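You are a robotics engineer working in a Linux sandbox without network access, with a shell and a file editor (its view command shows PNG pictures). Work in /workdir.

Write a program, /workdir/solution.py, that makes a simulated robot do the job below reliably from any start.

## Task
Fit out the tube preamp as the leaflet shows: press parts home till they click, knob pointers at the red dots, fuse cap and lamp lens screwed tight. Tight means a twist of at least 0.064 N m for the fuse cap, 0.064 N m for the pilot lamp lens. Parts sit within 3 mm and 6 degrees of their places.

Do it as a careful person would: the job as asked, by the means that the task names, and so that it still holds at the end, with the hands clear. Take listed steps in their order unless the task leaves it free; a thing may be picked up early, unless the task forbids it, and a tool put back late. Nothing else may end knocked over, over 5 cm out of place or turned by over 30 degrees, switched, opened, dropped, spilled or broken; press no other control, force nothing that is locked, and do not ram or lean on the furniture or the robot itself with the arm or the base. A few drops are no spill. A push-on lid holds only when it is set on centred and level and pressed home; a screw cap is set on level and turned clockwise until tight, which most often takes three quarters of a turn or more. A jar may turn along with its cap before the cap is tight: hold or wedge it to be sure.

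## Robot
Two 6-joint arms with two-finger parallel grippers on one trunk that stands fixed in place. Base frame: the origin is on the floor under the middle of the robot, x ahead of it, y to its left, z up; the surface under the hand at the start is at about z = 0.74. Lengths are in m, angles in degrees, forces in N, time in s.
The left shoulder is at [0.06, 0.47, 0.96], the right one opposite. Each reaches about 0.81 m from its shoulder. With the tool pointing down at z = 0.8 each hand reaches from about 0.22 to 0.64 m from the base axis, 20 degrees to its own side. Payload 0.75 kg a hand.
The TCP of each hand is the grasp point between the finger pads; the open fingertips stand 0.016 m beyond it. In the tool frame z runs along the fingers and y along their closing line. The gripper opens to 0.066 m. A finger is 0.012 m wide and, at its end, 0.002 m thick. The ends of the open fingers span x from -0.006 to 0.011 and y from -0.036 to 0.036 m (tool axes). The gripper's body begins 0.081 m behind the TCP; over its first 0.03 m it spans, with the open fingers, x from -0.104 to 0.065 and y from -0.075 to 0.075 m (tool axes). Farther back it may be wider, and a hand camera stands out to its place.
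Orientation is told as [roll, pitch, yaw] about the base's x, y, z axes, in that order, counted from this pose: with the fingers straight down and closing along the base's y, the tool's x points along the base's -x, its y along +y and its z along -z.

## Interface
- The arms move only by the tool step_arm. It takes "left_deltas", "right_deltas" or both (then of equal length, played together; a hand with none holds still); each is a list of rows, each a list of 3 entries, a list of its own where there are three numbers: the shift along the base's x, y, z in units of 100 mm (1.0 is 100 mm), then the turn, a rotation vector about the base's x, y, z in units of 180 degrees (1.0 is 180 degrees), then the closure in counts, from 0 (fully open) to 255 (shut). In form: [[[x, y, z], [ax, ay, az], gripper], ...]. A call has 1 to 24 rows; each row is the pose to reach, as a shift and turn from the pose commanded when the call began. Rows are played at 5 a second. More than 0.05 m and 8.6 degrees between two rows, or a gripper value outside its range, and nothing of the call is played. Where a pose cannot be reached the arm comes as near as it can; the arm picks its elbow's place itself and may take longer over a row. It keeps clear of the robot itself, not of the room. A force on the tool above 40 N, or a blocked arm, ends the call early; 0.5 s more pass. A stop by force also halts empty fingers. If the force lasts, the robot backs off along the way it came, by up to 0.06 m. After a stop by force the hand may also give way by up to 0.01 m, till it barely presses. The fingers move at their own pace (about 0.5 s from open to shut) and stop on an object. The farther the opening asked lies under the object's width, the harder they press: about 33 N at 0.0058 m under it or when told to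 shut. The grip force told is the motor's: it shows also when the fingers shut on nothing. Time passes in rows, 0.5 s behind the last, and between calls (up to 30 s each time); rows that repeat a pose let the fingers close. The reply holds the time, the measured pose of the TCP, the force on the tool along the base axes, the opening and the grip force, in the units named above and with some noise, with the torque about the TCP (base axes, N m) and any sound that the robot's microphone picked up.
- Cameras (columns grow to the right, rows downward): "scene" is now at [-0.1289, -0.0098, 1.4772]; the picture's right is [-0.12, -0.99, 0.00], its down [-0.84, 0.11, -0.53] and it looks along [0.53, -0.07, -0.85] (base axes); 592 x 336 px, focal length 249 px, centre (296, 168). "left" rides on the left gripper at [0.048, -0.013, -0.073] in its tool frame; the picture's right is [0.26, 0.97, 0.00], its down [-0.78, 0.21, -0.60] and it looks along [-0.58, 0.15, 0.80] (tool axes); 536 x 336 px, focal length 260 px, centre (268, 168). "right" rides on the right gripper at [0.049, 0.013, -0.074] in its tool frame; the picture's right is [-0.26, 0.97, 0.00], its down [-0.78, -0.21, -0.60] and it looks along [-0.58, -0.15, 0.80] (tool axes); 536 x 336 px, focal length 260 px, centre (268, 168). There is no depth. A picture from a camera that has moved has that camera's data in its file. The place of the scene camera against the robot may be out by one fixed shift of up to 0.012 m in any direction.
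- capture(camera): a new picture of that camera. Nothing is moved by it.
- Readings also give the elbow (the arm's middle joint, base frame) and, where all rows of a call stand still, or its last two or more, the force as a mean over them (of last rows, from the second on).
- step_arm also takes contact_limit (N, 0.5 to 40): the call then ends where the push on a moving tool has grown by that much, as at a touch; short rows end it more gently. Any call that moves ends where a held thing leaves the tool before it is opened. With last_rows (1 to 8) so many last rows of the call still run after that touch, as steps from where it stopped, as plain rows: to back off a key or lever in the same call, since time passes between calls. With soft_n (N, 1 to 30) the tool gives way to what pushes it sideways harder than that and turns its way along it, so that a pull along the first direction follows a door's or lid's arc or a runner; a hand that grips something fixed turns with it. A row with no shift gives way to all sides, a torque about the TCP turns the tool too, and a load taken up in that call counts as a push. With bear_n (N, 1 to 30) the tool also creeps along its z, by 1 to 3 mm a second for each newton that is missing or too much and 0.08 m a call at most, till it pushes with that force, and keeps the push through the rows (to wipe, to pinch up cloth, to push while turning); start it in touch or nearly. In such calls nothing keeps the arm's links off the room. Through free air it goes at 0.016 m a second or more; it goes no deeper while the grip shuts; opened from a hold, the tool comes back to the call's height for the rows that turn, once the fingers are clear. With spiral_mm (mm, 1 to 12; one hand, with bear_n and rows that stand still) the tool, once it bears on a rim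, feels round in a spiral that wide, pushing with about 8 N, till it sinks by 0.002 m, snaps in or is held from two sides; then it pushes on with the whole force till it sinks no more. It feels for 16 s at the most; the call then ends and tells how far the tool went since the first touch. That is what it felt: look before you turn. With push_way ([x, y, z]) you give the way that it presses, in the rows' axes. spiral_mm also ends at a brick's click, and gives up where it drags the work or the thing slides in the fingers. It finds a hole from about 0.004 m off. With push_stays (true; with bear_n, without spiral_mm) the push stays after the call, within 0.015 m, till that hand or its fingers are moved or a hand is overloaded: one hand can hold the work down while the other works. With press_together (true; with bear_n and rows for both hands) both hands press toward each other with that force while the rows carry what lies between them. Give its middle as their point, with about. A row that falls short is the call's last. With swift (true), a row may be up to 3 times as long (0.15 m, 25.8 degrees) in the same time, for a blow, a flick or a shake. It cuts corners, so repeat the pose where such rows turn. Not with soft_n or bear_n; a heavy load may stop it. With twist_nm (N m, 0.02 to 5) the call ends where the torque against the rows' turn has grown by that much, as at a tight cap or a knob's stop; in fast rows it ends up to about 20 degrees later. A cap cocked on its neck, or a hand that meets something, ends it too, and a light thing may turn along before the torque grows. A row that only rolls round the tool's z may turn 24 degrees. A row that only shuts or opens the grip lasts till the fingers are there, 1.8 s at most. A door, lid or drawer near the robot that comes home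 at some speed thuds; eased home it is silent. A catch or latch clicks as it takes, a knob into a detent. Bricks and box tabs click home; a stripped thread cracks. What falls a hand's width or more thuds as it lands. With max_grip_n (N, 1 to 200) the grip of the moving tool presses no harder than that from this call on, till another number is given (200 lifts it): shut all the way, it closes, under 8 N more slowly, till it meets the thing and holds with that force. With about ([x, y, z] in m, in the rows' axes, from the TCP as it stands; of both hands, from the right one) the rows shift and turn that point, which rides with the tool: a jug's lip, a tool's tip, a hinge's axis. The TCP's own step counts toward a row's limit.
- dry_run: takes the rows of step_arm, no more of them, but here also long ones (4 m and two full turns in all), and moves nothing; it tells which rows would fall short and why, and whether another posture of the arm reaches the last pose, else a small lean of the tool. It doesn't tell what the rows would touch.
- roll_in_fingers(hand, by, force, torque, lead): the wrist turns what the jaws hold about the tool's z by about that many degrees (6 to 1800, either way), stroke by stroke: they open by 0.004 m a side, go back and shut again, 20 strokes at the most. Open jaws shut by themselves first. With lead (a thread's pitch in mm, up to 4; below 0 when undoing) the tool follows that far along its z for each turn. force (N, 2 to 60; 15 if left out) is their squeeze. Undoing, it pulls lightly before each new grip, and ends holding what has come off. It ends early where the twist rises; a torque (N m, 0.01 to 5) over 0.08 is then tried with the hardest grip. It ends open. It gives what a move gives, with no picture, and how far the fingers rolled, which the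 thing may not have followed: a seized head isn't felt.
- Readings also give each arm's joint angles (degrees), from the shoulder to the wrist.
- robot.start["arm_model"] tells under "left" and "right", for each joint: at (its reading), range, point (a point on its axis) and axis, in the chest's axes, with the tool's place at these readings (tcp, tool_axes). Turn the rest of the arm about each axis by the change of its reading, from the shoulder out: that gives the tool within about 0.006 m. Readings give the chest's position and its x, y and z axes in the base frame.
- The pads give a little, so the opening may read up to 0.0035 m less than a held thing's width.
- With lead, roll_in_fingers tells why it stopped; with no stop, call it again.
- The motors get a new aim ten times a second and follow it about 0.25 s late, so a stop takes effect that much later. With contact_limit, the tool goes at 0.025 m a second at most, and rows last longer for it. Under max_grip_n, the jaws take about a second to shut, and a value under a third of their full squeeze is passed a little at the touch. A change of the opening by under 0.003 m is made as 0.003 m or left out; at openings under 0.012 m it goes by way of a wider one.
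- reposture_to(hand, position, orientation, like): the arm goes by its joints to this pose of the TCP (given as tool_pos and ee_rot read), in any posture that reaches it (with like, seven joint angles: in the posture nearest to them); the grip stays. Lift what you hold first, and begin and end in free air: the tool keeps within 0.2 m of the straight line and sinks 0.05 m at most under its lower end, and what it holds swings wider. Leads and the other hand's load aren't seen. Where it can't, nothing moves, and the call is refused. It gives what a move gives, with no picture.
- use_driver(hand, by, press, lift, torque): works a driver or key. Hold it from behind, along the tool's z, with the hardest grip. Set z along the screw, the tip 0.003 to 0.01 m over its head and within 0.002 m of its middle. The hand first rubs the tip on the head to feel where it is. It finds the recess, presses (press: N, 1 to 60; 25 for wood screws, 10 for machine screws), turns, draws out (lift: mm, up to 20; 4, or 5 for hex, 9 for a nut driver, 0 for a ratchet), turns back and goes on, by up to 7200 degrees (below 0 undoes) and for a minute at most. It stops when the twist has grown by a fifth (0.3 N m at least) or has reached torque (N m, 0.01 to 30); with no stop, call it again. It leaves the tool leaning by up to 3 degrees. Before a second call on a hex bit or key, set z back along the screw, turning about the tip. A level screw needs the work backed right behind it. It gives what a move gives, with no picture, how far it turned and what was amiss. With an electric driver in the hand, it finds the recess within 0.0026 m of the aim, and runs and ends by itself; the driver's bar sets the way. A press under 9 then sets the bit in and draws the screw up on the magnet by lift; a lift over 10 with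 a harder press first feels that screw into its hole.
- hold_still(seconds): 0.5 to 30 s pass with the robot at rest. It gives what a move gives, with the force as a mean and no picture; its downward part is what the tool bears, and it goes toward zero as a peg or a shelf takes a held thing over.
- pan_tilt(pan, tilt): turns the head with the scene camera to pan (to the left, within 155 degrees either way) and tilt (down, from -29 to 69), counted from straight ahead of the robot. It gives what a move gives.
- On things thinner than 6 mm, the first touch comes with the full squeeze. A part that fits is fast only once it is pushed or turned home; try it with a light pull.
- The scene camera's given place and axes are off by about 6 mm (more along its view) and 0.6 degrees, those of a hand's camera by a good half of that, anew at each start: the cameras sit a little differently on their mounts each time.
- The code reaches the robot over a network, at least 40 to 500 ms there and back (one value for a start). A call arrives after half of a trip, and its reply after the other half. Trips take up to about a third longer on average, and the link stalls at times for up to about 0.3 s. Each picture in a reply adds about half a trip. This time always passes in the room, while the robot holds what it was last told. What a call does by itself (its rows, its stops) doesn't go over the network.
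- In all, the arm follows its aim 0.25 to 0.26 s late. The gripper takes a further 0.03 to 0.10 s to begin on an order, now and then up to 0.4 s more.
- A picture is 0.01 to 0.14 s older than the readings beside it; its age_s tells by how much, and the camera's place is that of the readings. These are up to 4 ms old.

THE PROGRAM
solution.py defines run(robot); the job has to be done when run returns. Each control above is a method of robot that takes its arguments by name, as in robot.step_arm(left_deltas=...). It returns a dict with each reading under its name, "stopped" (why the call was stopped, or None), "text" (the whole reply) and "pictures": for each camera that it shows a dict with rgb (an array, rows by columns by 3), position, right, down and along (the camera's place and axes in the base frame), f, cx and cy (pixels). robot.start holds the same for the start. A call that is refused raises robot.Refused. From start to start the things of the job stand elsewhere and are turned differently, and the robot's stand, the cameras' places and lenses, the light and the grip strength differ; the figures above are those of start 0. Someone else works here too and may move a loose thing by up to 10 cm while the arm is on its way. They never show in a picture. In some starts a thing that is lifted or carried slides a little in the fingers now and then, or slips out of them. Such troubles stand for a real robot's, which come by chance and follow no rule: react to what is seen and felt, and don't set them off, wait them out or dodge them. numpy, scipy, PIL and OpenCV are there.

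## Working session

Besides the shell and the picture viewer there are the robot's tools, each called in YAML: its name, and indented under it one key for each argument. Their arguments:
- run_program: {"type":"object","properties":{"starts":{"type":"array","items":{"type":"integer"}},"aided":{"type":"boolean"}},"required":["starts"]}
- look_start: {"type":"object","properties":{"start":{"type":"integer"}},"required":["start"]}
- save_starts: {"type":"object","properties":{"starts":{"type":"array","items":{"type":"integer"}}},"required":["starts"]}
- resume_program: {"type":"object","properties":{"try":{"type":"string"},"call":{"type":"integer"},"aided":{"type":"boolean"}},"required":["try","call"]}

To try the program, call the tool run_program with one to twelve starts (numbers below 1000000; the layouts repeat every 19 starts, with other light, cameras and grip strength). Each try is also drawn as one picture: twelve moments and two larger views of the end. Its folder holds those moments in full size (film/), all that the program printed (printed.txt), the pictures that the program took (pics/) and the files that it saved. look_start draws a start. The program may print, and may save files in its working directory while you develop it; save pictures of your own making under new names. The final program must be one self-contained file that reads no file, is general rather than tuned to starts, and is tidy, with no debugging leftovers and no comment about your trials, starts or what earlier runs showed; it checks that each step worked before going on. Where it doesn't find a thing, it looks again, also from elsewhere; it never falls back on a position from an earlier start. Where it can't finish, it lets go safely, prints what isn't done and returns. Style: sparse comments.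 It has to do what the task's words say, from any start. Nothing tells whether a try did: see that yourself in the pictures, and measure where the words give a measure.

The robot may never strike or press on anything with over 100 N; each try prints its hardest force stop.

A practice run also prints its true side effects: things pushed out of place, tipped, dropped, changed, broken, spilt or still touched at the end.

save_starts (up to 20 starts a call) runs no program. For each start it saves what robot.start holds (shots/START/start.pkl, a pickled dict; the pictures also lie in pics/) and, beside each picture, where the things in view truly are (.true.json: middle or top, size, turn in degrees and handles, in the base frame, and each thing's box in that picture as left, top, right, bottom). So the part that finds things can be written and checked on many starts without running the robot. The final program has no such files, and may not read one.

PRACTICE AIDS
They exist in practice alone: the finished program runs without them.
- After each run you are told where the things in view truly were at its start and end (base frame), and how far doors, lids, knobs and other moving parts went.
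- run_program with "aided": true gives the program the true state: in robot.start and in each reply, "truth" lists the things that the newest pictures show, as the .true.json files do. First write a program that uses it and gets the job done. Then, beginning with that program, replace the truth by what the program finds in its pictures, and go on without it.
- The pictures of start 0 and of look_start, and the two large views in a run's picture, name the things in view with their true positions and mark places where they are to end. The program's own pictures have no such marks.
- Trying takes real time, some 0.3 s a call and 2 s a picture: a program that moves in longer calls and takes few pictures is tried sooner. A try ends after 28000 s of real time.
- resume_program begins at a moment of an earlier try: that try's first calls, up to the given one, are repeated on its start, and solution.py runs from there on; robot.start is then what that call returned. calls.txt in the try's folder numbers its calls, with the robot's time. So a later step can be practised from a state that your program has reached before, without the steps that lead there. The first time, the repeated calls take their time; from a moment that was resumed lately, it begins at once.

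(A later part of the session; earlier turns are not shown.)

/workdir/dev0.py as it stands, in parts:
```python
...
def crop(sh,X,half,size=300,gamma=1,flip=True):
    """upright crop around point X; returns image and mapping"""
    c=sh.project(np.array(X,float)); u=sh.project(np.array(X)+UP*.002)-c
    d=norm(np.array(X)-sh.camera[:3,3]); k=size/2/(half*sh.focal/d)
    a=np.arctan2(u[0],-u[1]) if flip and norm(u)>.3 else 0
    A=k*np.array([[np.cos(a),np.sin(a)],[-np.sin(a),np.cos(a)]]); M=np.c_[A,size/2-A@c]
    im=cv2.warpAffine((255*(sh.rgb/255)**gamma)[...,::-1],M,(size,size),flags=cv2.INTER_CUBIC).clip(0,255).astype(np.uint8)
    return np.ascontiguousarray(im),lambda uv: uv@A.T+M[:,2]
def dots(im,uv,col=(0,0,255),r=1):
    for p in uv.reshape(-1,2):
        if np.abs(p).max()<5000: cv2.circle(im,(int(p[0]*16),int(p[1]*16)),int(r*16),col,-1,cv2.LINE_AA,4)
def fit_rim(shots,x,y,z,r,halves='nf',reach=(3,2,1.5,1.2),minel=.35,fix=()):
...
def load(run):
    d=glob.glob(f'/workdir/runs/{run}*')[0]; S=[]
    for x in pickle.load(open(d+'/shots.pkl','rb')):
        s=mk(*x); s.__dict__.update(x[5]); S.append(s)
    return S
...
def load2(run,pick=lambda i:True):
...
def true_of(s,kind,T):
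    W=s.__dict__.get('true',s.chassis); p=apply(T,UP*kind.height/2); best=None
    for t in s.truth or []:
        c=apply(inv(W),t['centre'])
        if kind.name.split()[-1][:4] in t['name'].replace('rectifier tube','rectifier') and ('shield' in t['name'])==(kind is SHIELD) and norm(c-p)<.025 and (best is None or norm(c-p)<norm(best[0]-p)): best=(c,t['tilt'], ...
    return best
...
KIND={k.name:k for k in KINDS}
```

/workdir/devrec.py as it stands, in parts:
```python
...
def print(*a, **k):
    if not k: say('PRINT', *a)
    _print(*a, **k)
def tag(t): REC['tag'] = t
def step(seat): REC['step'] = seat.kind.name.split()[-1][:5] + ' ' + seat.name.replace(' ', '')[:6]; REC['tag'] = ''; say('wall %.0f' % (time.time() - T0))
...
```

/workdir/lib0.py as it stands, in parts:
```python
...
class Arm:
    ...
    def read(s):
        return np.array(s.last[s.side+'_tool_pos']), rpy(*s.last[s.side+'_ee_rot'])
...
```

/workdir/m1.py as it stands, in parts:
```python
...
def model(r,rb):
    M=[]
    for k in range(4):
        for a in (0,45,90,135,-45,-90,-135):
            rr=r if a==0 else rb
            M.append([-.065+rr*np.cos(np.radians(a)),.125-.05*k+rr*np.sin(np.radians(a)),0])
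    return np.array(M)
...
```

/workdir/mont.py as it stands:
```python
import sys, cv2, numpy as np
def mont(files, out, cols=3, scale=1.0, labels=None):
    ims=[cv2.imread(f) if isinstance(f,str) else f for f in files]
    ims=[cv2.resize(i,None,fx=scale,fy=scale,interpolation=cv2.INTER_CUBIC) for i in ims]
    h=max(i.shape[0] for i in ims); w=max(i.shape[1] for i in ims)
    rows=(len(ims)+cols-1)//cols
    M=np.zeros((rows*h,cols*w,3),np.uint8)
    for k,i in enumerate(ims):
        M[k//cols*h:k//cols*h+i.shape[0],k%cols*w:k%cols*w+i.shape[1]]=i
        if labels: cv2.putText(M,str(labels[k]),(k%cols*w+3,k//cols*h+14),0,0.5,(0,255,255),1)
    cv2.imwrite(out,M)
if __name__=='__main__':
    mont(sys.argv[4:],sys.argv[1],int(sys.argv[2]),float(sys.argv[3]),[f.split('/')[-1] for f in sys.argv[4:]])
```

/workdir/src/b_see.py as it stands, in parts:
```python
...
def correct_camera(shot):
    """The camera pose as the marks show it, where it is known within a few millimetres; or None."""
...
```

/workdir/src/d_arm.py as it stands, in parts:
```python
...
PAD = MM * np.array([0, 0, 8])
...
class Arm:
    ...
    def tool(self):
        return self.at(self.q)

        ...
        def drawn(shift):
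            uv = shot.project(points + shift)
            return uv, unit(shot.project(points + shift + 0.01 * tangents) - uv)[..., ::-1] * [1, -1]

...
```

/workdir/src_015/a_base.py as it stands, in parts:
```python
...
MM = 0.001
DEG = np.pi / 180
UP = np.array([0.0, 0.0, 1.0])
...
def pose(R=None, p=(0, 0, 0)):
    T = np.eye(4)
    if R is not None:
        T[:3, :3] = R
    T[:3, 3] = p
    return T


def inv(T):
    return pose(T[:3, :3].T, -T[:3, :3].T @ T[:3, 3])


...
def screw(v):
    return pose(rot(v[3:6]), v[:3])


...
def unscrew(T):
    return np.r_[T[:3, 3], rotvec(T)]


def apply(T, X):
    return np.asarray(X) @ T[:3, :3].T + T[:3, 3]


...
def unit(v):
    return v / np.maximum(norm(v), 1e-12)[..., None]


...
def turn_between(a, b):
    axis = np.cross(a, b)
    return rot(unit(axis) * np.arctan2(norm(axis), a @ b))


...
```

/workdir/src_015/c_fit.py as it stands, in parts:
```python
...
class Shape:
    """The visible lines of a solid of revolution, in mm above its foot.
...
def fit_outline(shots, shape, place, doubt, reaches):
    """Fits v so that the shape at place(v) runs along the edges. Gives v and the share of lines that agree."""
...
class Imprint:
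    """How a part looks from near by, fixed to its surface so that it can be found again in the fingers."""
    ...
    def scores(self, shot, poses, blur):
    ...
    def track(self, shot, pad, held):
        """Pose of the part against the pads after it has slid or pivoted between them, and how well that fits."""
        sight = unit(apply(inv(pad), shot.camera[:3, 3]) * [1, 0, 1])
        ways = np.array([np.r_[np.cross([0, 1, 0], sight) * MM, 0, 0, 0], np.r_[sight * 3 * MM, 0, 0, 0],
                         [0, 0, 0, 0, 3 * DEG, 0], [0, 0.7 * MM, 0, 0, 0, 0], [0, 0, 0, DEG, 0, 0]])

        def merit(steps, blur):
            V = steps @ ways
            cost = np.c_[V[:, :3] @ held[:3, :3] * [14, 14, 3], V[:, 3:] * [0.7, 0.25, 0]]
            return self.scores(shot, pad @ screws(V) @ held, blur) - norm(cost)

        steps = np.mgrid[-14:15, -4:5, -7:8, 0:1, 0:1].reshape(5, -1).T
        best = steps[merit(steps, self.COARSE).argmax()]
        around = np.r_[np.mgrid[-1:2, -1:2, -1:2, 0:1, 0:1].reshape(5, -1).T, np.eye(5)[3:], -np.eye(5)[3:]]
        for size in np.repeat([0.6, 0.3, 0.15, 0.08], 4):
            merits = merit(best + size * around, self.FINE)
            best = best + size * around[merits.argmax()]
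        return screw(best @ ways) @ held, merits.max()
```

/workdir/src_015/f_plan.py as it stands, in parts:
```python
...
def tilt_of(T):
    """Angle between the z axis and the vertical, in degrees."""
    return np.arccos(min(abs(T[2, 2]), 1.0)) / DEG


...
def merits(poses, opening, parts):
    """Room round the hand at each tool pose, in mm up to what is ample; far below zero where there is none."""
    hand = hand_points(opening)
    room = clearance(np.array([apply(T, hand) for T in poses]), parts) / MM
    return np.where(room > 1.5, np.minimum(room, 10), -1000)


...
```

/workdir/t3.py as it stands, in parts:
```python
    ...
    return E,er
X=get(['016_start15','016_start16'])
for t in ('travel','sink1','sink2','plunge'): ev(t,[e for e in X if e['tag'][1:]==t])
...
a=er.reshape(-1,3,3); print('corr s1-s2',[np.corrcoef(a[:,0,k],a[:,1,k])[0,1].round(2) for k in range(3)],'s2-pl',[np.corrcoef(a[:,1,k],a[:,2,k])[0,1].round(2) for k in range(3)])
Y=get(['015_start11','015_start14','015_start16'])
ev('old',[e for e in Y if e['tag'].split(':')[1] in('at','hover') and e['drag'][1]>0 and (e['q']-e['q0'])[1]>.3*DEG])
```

```bash
cd /workdir && cat > t5.py <<'F'
from dev0 import *
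for run in sorted(glob.glob('runs/01[3-6]*')):
    try: L=pickle.load(open(run+'/log.pkl','rb'))
    except Exception as e: continue
    o=[];last=None
    for l in L:
        if 'screw' in l['tag'] and abs(l['q'][5]-l['q0'][5])>3*DEG and len(l['aims'])>10:
            k=l['tag'].split()[0]
            if k!=last: o.append('\n   '+k); last=k
            o.append('%s%.0f:%.0f'%('G' if l['w']<.023 else 'o',(l['q'][5]-l['q0'][5])/DEG,100*l['M']@l['tool'][:3,2]))
    if o: print(run,' '.join(o))
F
python3 t5.py; cat runs/015_start13/printed.txt | tail -20; cat im1.py | head -30
```

```text
runs/015_start13 
   lens G126:1 o-126:2 G127:-5 o-127:2 G126:2 o-126:-0 G7:3 G126:-0 o-126:1 G127:-0 o-126:2 G7:2 G126:-6 o-125:1 G127:2 o-126:4 G126:4 o-126:-0 G126:-10 o-126:-0 G13:8 G125:-18 o-125:1 G125:-13 o-125:-1 G29:-2 G4:6 
   cap G119:-6 o-119:4 G119:-1 o-119:4 G119:-5 o-120:-4 G119:-1 o-119:3 G119:-3 o-120:3 G119:-9 o-119:4 G120:1 o-120:1 G120:-7 o-119:7 G119:-14 o-119:4 G119:-10 o-118:1 G37:2 G6:9 o53:4
runs/015_start15 
   cap G120:-4 o-120:6 G120:-4 o-120:3 G120:-4 o-120:4 G120:-9 o-120:6 G120:-2 o-120:1 G119:-9 o-119:-1 G120:-13 o-120:4 G121:-4 o-120:1 G110:16 o-109:-2 G20:11 G5:16 G17:14 o43:-1
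end at 818 s
from dev0 import *
import time
MODE=sys.argv[1] if len(sys.argv)>1 else 'C'
def features(shot,blur):
    key=('f',blur)
    if key not in shot.blurs:
        light=np.log(shot.blurred(0.7)+20)
        g=np.stack([cv2.Sobel(light,-1,*d,scale=1/8) for d in((1,0),(0,1))],-1)
        z=g[...,0]+1j*g[...,1]; z=np.take_along_axis(z,abs(z).argmax(2)[...,None],2)[...,0]
        m=abs(z); u=z/(m+1e-6); w=m/(m+0.04)*shot.free
        ch=dict(A=[u*w],B=[u*u*w],C=[u*w,u*u*w])[MODE]
        F=np.dstack([f(c) for c in ch for f in(np.real,np.imag)]).astype(np.float32)
        shot.blurs[key]=cv2.GaussianBlur(F,(0,0),blur)
    return shot.blurs[key]
def surface(kind,step):
    c=np.r_[np.reshape(kind.shape.walls,(-1,2)),[r[:2] for r in kind.shape.rims]].astype(np.float32)+[0,1.0]
    c=np.r_[c,[[c[:,0].min(),0],[c[:,0].max()+1,0]]].astype(np.float32)
    hull=cv2.convexHull(c)[:,0]*MM; P=[];N=[]
    for a,b in zip(hull,np.roll(hull,-1,0)):
        n=unit(b-a)[::-1]*[1,-1]
        for z,r in np.linspace(a,b,int(norm(b-a)/step)+1,endpoint=False):
            w=np.exp(2j*np.pi*np.arange(int(2*np.pi*r/step))/max(1,int(2*np.pi*r/step)))
            P.append(np.c_[r*w.real,r*w.imag,0*w.real+z]); N.append(np.c_[n[1]*w.real,n[1]*w.imag,0*w.real+n[0]])
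    return np.concatenate(P),np.concatenate(N)
class Imprint:
    def __init__(self,shot,kind,T):
        P,N=surface(kind,0.4*MM); P=P[((apply(inv(T),shot.camera[:3,3])-P)*N).sum(1)>0]
        uv=shot.project(apply(T,P)); ok=shot.shows(uv); P,uv=P[ok],uv[ok]; self.L={}
        for blur,cell in((2.5,4),(0.8,2)):
            k=np.unique(np.round(uv/cell)@[1,1000],return_index=True)[1]
```

```bash
cd /workdir && nproc && cat > t6.py <<'F'
from dev0 import *
from multiprocessing import Pool
def one(run):
    S=load2(run,lambda d:d['tag'] in('at','shut','high','hover','down') ); out=[]; imp=None
    for i,s in enumerate(S):
        if s.tag=='at': ref=s; imp=None; continue
        ld=[p for p in s.parts if p[3]]
        if not ld: continue
        kind=KIND[ld[0][0]]
        s.camera=s.model.copy()
        pad=s.tool@pose(None,PAD)
        if s.tag=='shut':
            ref.camera=ref.model.copy(); imp0=Imprint(ref,kind,ld[0][1]); h,_=imp0.track(s,pad,pose(None,-PAD)@s.held); imp=Imprint(s,kind,pad@h); held=h; o=run[-7:]+' '+kind.name.split()[-1][:5]; out.append(o); continue
        if imp is None: continue
        h,m=imp.track(s,pad,held)
        m0=imp.scores(s,(pad@held)[None],imp.FINE)[0]; tr=true_of(s,kind,pad@h)
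        d=unscrew(h@inv(held))
        out[-1]+=' |%s %.2f+%.2f %.1f %.1f %.1f t%.0f/%s'%(s.tag[:2],m0,m-m0,d[0]/MM,d[2]/MM,d[4]/DEG,tilt_of(pad@held),tr[1] if tr else '?')
        if m-m0>0.07: held=h
    return out
with Pool(4) as p:
    for o in p.map(one,['015_start11','015_start13','015_start14','015_start15','015_start16','016_start16','016_start15']): print('\n'.join(x.replace('-0.0','0').replace('0.0 ','0 ').replace(' 0.',' .').replace('+0.','+.')[:260] for x in o))
F
time python3 t6.py
```

```text
2
start11 recti |hi .64+.01 0 0 -0.5 t0/0 |ho .62+.01 .1 0 -0.2 t1/0 |do .49+.05 -0.3 .6 2.5 t0/4
start11 trans |hi .70+.00 -0.1 0 0 t1/1 |ho .66+.00 .2 -0.2 .2 t0/0 |do .70+.02 .4 0 .9 t0/0
start11 trans |hi .53+.04 -0.1 .2 -1.3 t0/1 |ho .50+.06 .4 .2 -0.4 t2/1 |ho .49+.04 .1 .1 -1.1 t1/1 |ho .52+.04 .5 .1 -0.2 t2/1 |do .53+.04 .4 -0.1 -0.7 t1/1
start11 tube |hi .54+.01 .1 0 .2 t1/1 |ho .61+.00 0 0 0 t0/0 |do .65+.00 -0.1 -0.3 -0.7 t0/0
start11 tube |hi .62+.00 0 0 -0.2 t0/0 |ho .57+.02 .1 .6 1.4 t0/1 |ho .52+.05 .1 .8 2.5 t1/1 |do .55+.06 -0.3 .8 1.8 t1/1
start13 fuse |hi .65+.01 .1 0 1.1 t0/2 |ho .69+.02 .1 .3 0 t1/3 |do .47+.13 .4 -6.3 9.3 t2/2 |hi .50+.03 -0.4 2.5 -3.0 t1/7 |ho .51+.02 -0.1 1.6 -1.6 t3/2 |do .48+.11 -0.2 -6.4 6.7 t3/3 |hi .42+.06 0 1.4 -0.7 t0/13 |ho .47+.03 -0.5 1.6 -2.0 t1/13 |do .32+.19 -
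start13 lens |hi .76+.01 -0.1 -0.3 -0.7 t0/? |ho .71+.00 -0.3 -0.2 -1.6 t1/? |do .72+.00 .1 .1 .2 t1/?
start13 cap |hi .65+.02 -0.3 -0.2 -1.7 t0/? |ho .60+.01 -0.4 0 -1.6 t2/? |do .60+.02 .6 -0.2 .6 t2/?
start14 knob |hi .77+.00 0 0 0 t1/0 |ho .77+.00 0 0 0 t0/0
start14 knob |hi .74+.11 -0.2 1.1 -0.2 t0/0 |ho .87+.00 -0.1 .2 0 t0/1 |do .87+.00 0 .2 -0.2 t0/1
start14 knob |hi .77+.00 0 0 0 t0/1 |ho .80+.00 0 -0.2 0 t0/1
start14 knob |hi .84+.00 0 0 0 t0/0 |ho .87+.00 0 0 0 t0/0
start14 knob |hi .75+.00 -0.1 0 -0.7 t0/0 |ho .73+.00 -0.1 0 -0.2 t0/1 |do .78+.00 0 0 0 t0/0
start14 knob |hi .83+.00 0 0 0 t0/1 |ho .80+.01 0 -0.2 .9 t0/1 |ho .76+.03 0 -0.3 1.1 t1/0 |ho .79+.03 .1 -0.5 1.4 t1/1 |do .59+.11 .8 -1.8 9.4 t0/10
start14 knob |hi .84+.00 -0.1 .2 0 t0/1 |ho .87+.00 0 0 0 t1/1 |do .90+.00 0 0 0 t0/1
start15 cap |hi .65+.01 -0.3 -0.1 -1.3 t0/? |ho .63+.00 .1 0 .2 t2/1 |do .61+.00 0 0 0 t1/0 |hi .61+.04 -0.5 0 -1.9 t0/? |ho .70+.00 .1 0 .2 t2/1 |ho .71+.00 0 0 0 t1/0 |ho .57+.00 .2 -0.2 .4 t0/? |do .57+.02 1.2 -1.0 2.5 t1/? |hi .63+.02 -0.6 .2 -2.2 t2/? |ho
start16 recti |hi .64+.00 -0.1 -0.1 -0.5 t1/1 |ho .63+.00 0 0 0 t1/1 |do .65+.00 .1 0 .2 t0/0
start16 tube |hi .58+.00 0 0 0 t0/0 |ho .64+.00 0 0 0 t0/0 |do .67+.00 0 0 0 t0/0
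start16 shiel |hi .65+.01 -0.7 .1 -1.1 t0/1 |ho .71+.00 .1 .3 .5 t2/1 |ho .68+.01 .1 .3 .4 t1/1
start16 shiel |hi .67+.00 .1 0 .2 t0/0 |ho .67+.00 .1 0 .2 t0/0 |do .74+.00 0 0 0 t0/0
start16 lens |hi .18+.41 1.8 2.7 4.2 t1/? |ho .62+.00 0 0 0 t2/? |ho .57+.06 -0.1 -0.3 1.4 t1/? |ho .45+.15 -0.5 .2 3.0 t0/? |ho .59+.00 -0.1 .2 .9 t2/?


real	0m17.379s
user	0m28.655s
sys	0m1.167s
```

```bash
cd /workdir && python3 - <<'F'
import json,glob,collections
c=collections.Counter()
for f in glob.glob('shots/*/pics/*.true.json'):
    d=json.load(open(f))
    for t in (d if isinstance(d,list) else d.get('things',[])): c[t['name']]+=1
print(c)
import pickle
from dev0 import *
S=load2('015_start13',lambda d:d['tag'] in('pre',) or d['k'] in (12,13,14,15))
print({t['name'] for s in S for t in s.truth or []})
print([t for t in S[-1].truth][:3])
s=[s for s in S if s.tag=='pre'][0]
p=[p for p in s.parts if p[0]=='fuse'][0][1][:3,3]
ims=[crop(x,p+UP*.014,.035,300,.6)[0] for x in S if x.step.startswith('fuse')]
cv2.imwrite('v/a.png',np.hstack(ims))
F
```

```text
Counter({'small vacuum tube': 228, 'tube shield': 228, 'input transformer': 114, 'gain knob': 114, 'level knob': 108, 'preamp chassis': 57, 'large rectifier tube': 57, 'ceramic fuse': 6})
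{'gain knob', 'large rectifier tube', 'small vacuum tube', 'tube shield', 'level knob', 'preamp chassis', 'input transformer', 'ceramic fuse'}
[{'name': 'preamp chassis', 'centre': [0.529, 0.05, 0.808], 'size': [0.32, 0.19, 0.112], 'yaw': -90.0, 'tilt': 0, 'foot_top_z': [0.752, 0.864]}, {'name': 'small vacuum tube', 'centre': [0.489, 0.35, 0.788], 'size': [0.021, 0.021, 0.058], 'yaw': -90.0, 'tilt': 0, 'foot_top_z': [0.759, 0.817]}, {'name': 'tube shield', 'centre': [0.679, -0.165, 0.783], 'size': [0.026, 0.025, 0.063], 'yaw': -90.0, 'tilt': 0, 'foot_top_z': [0.752, 0.815]}]
```

View /workdir/v/a.png

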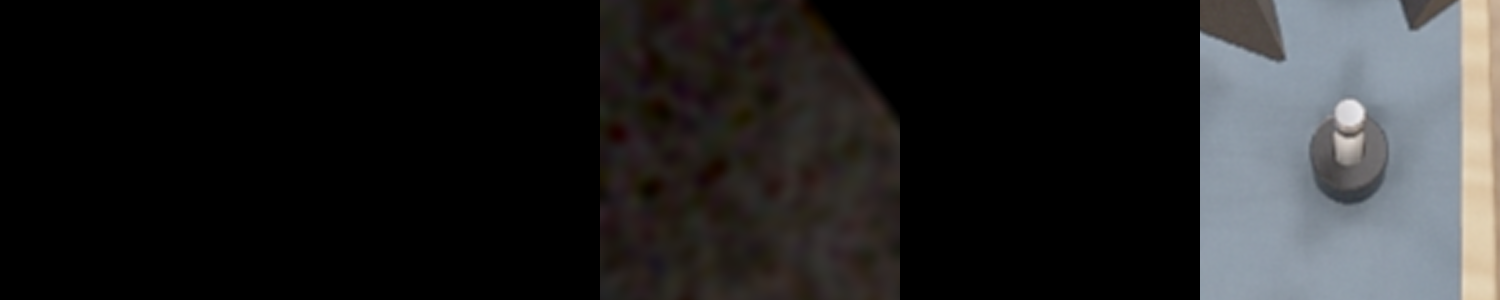

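```bash
cd /workdir && cat > t7.py <<'F'
from dev0 import *
ims=[]
for run in ('015_start13','015_start15'):
    S=load2(run,lambda d:d['step'].startswith('fuse') and d['side']=='right' and d['tag'] in('','pre','at'))
    if not S: continue
    S=S[:6]
    for s in S: s.camera=s.model.copy()
    pp=[p for s in S for p in s.parts if p[0]=='fuse']
    if not pp: print('none',run,len(S)); continue
    p=pp[-1][1][:3,3]
    print(run,len(S),p/MM)
    for z,r,h in((-40,10,'nf'),(-50,10,'n'),(-18,3,'nf')): print(fit_rim(S,p[0]/MM,p[1]/MM,z,r,h), fit_rim(S[-2:],p[0]/MM,p[1]/MM,z,r,h))
    for s in S:
        im,m=crop(s,p+UP*.014,.03,250,.6); own,uv,n=Shape([(11,3.1,32,3.1),(1,10,9,10)],[(31.9,3,'nf'),(25.7,3,'n'),(10,10,'nf'),(0,10,'n')]).drawn(s,pose(None,p)[None]); dots(im,m(uv.reshape(-1,2)),r=.7); ims.append(im)
cv2.imwrite('v/a.png',np.hstack(ims[:6]))
F
python3 t7.py
```

```text
015_start13 6 [ -48.21 -334.1   -50.  ]
(array([ -49.8 , -334.38,  -37.2 ,    9.25]), 5, np.float64(0.23)) (array([ -57.68, -334.93,  -18.61,    8.01]), 2, np.float64(0.06))
(array([ -49.41, -334.16,  -48.24,    8.53]), 5, np.float64(0.16)) (array([ -50.6 , -334.09,  -43.8 ,    8.48]), 2, np.float64(0.07))
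(array([ -49.6 , -334.27,  -15.33,    2.83]), 5, np.float64(0.18)) (array([ -49.44, -334.29,  -15.55,    2.84]), 2, np.float64(0.06))
none 015_start15 6
```

View /workdir/v/a.png

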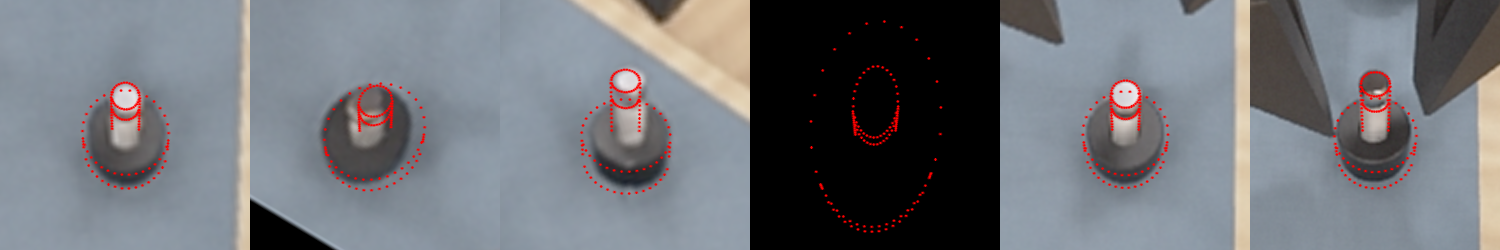

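```bash
cd /workdir && python3 - <<'F'
import re
s=open('src/c_fit.py').read()
s=s.replace("""        return screw(best @ ways) @ held, merits.max()""","""        unmoved = merit(np.zeros((1, 5)), self.FINE)[0]
        return (screw(best @ ways) @ held, merits.max()) if merits.max() > unmoved + 0.06 else (held, unmoved)""")
open('src/c_fit.py','w').write(s)
F
cat > t8.py <<'F'
from dev0 import *
from multiprocessing import Pool
def one(run):
    S=load2(run,lambda d:d['tag'] in('pre','at','shut','high','hover') ); out=[]; imp=None; V=None
    for i,s in enumerate(S):
        s.camera=s.model.copy()
        if s.tag=='pre': pre=s; continue
        if s.tag=='at': ref=s; V=None; continue
        ld=[p for p in s.parts if p[3]]
        if not ld: continue
        kind=KIND[ld[0][0]]
        pad=s.tool@pose(None,PAD)
        if s.tag=='shut':
            T=ld[0][1]; V=[]
            for shots,sz,keep in (([ref],1.5,0),([ref],1.5,1),([pre,ref],2.5,1)):
                sh,share=fit_outline(shots,kind.shape,lambda v:pose(None,v)@T,MM*np.array([2,2,sz]),(6,4,3,2)); T1=pose(None,sh*[1,1,keep])@T
                held=inv(s.tool)@T1; a=held[:3,2]; held[:3,:3]=turn_between(a,unit(a*[1,0,1]))@held[:3,:3]; held[1,3]=0
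                h,_=Imprint(ref,kind,T1).track(s,pad,pose(None,-PAD)@held); V.append([Imprint(s,kind,pad@h),h,sh[2]])
            continue
        if V is None or s.tag!='hover': continue
        c=correct_camera(s)
        if c is None: continue
        b=c@inv(s.camera); s.camera=c; pad=b@pad; E=[]
        for imp,h,dz in V:
            T=pad@imp.track(s,pad,h)[0]; tr=true_of(s,kind,T)
            if tr: E.append(np.r_[(apply(T,UP*kind.height/2)-tr[0])/MM,dz/MM])
        if len(E)==3: out.append(E); print(run[-2:],'%-6s'%kind.name.split()[-1][:5],*[e.round(1) for e in E],flush=True)
        V=None
    return out
with Pool(2) as p:
    E=np.array(sum(p.map(one,['014_start2','014_start5','015_start11','015_start13','015_start14','015_start15','015_start16','016_start16','016_start15']),[]))
print(E.mean(0)); print(E.std(0))
F
time python3 t8.py
```

```text
14 knob   [-0.1  0.5 -2.   1.3] [-0.2  0.6 -0.3  1.3] [-0.2  0.5 -0.3  1.6]
11 trans  [-0.3 -0.1 -0.1  0.4] [-0.3 -0.1  0.4  0.4] [-0.  -0.3  0.3  0.4]
14 knob   [-0.  -0.5 -1.8  1. ] [-0.  -0.5 -0.9  1. ] [-0.2 -0.2 -0.4  1.5]
11 trans  [-0.3 -1.   0.3  1.2] [-0.4 -1.   1.4  1.2] [-0.9 -0.8  1.6  1.3]
14 knob   [-0.8 -0.9  0.5  0.7] [-0.8 -0.9  1.2  0.7] [-0.6 -0.8  1.1  0.7]
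11 tube   [-0.9  0.4 -0.   0.5] [-0.9  0.4  0.5  0.5] [-0.4  0.1  0.2  0.2]
14 knob   [ 0.1 -0.   0.4  0.1] [ 0.1 -0.   0.5  0.1] [-0.1 -0.2  0.8  0.4]
11 tube   [-0.2 -0.6 -1.1  0.4] [-0.2 -0.6 -0.7  0.4] [-0.1 -0.7 -0.8  0.3]
15 cap    [-0.6  0.7 -0.2  0.7] [-0.8  0.6  0.7  0.7] [-0.9  0.4  1.   1. ]
13 fuse   [ 0.9 -0.5 -2.2 -0.2] [ 1.  -0.5 -2.6 -0.2] [-0.  -1.2 -0.7  1.7]
16 tube   [-0.8 -0.4  0.2  0.6] [-0.7 -0.4  0.8  0.6] [-0.3 -0.7  0.5  0.3]
16 shiel  [-0.4 -1.1 -1.5  2. ] [-0.4 -1.   0.4  2. ] [-0.6 -1.2  0.7  2.2]multiprocessing.pool.RemoteTraceback: 
"""
Traceback (most recent call last):
  File "/workdir/t8.py", line 4, in one
    S=load2(run,lambda d:d['tag'] in('pre','at','shut','high','hover') ); out=[]; imp=None; V=None
  File "/workdir/dev0.py", line 43, in load2
    f=open(d+'/meta.pkl','rb'); A=[]
FileNotFoundError: [Errno 2] No such file or directory: '/workdir/runs/014_start5/meta.pkl'
"""

The above exception was the direct cause of the following exception:

Traceback (most recent call last):
  File "/workdir/t8.py", line 31, in <module>
    E=np.array(sum(p.map(one,['014_start2','014_start5','015_start11','015_start13','015_start14','015_start15','015_start16','016_start16','016_start15']),[]))
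                   ~~~~~^^^^^^^^^^^^^^^^^^^^^^^^^^^^^^^^^^^^^^^^^^^^^^^^^^^^^^^^^^^^^^^^^^^^^^^^^^^^^^^^^^^^^^^^^^^^^^^^^^^^^^^^^^^^^^^^^^^^^^^^^^^^^^^^^^^
FileNotFoundError: [Errno 2] No such file or directory: '/workdir/runs/014_start5/meta.pkl'

real	0m20.312s
user	0m31.942s
sys	0m0.853s
```

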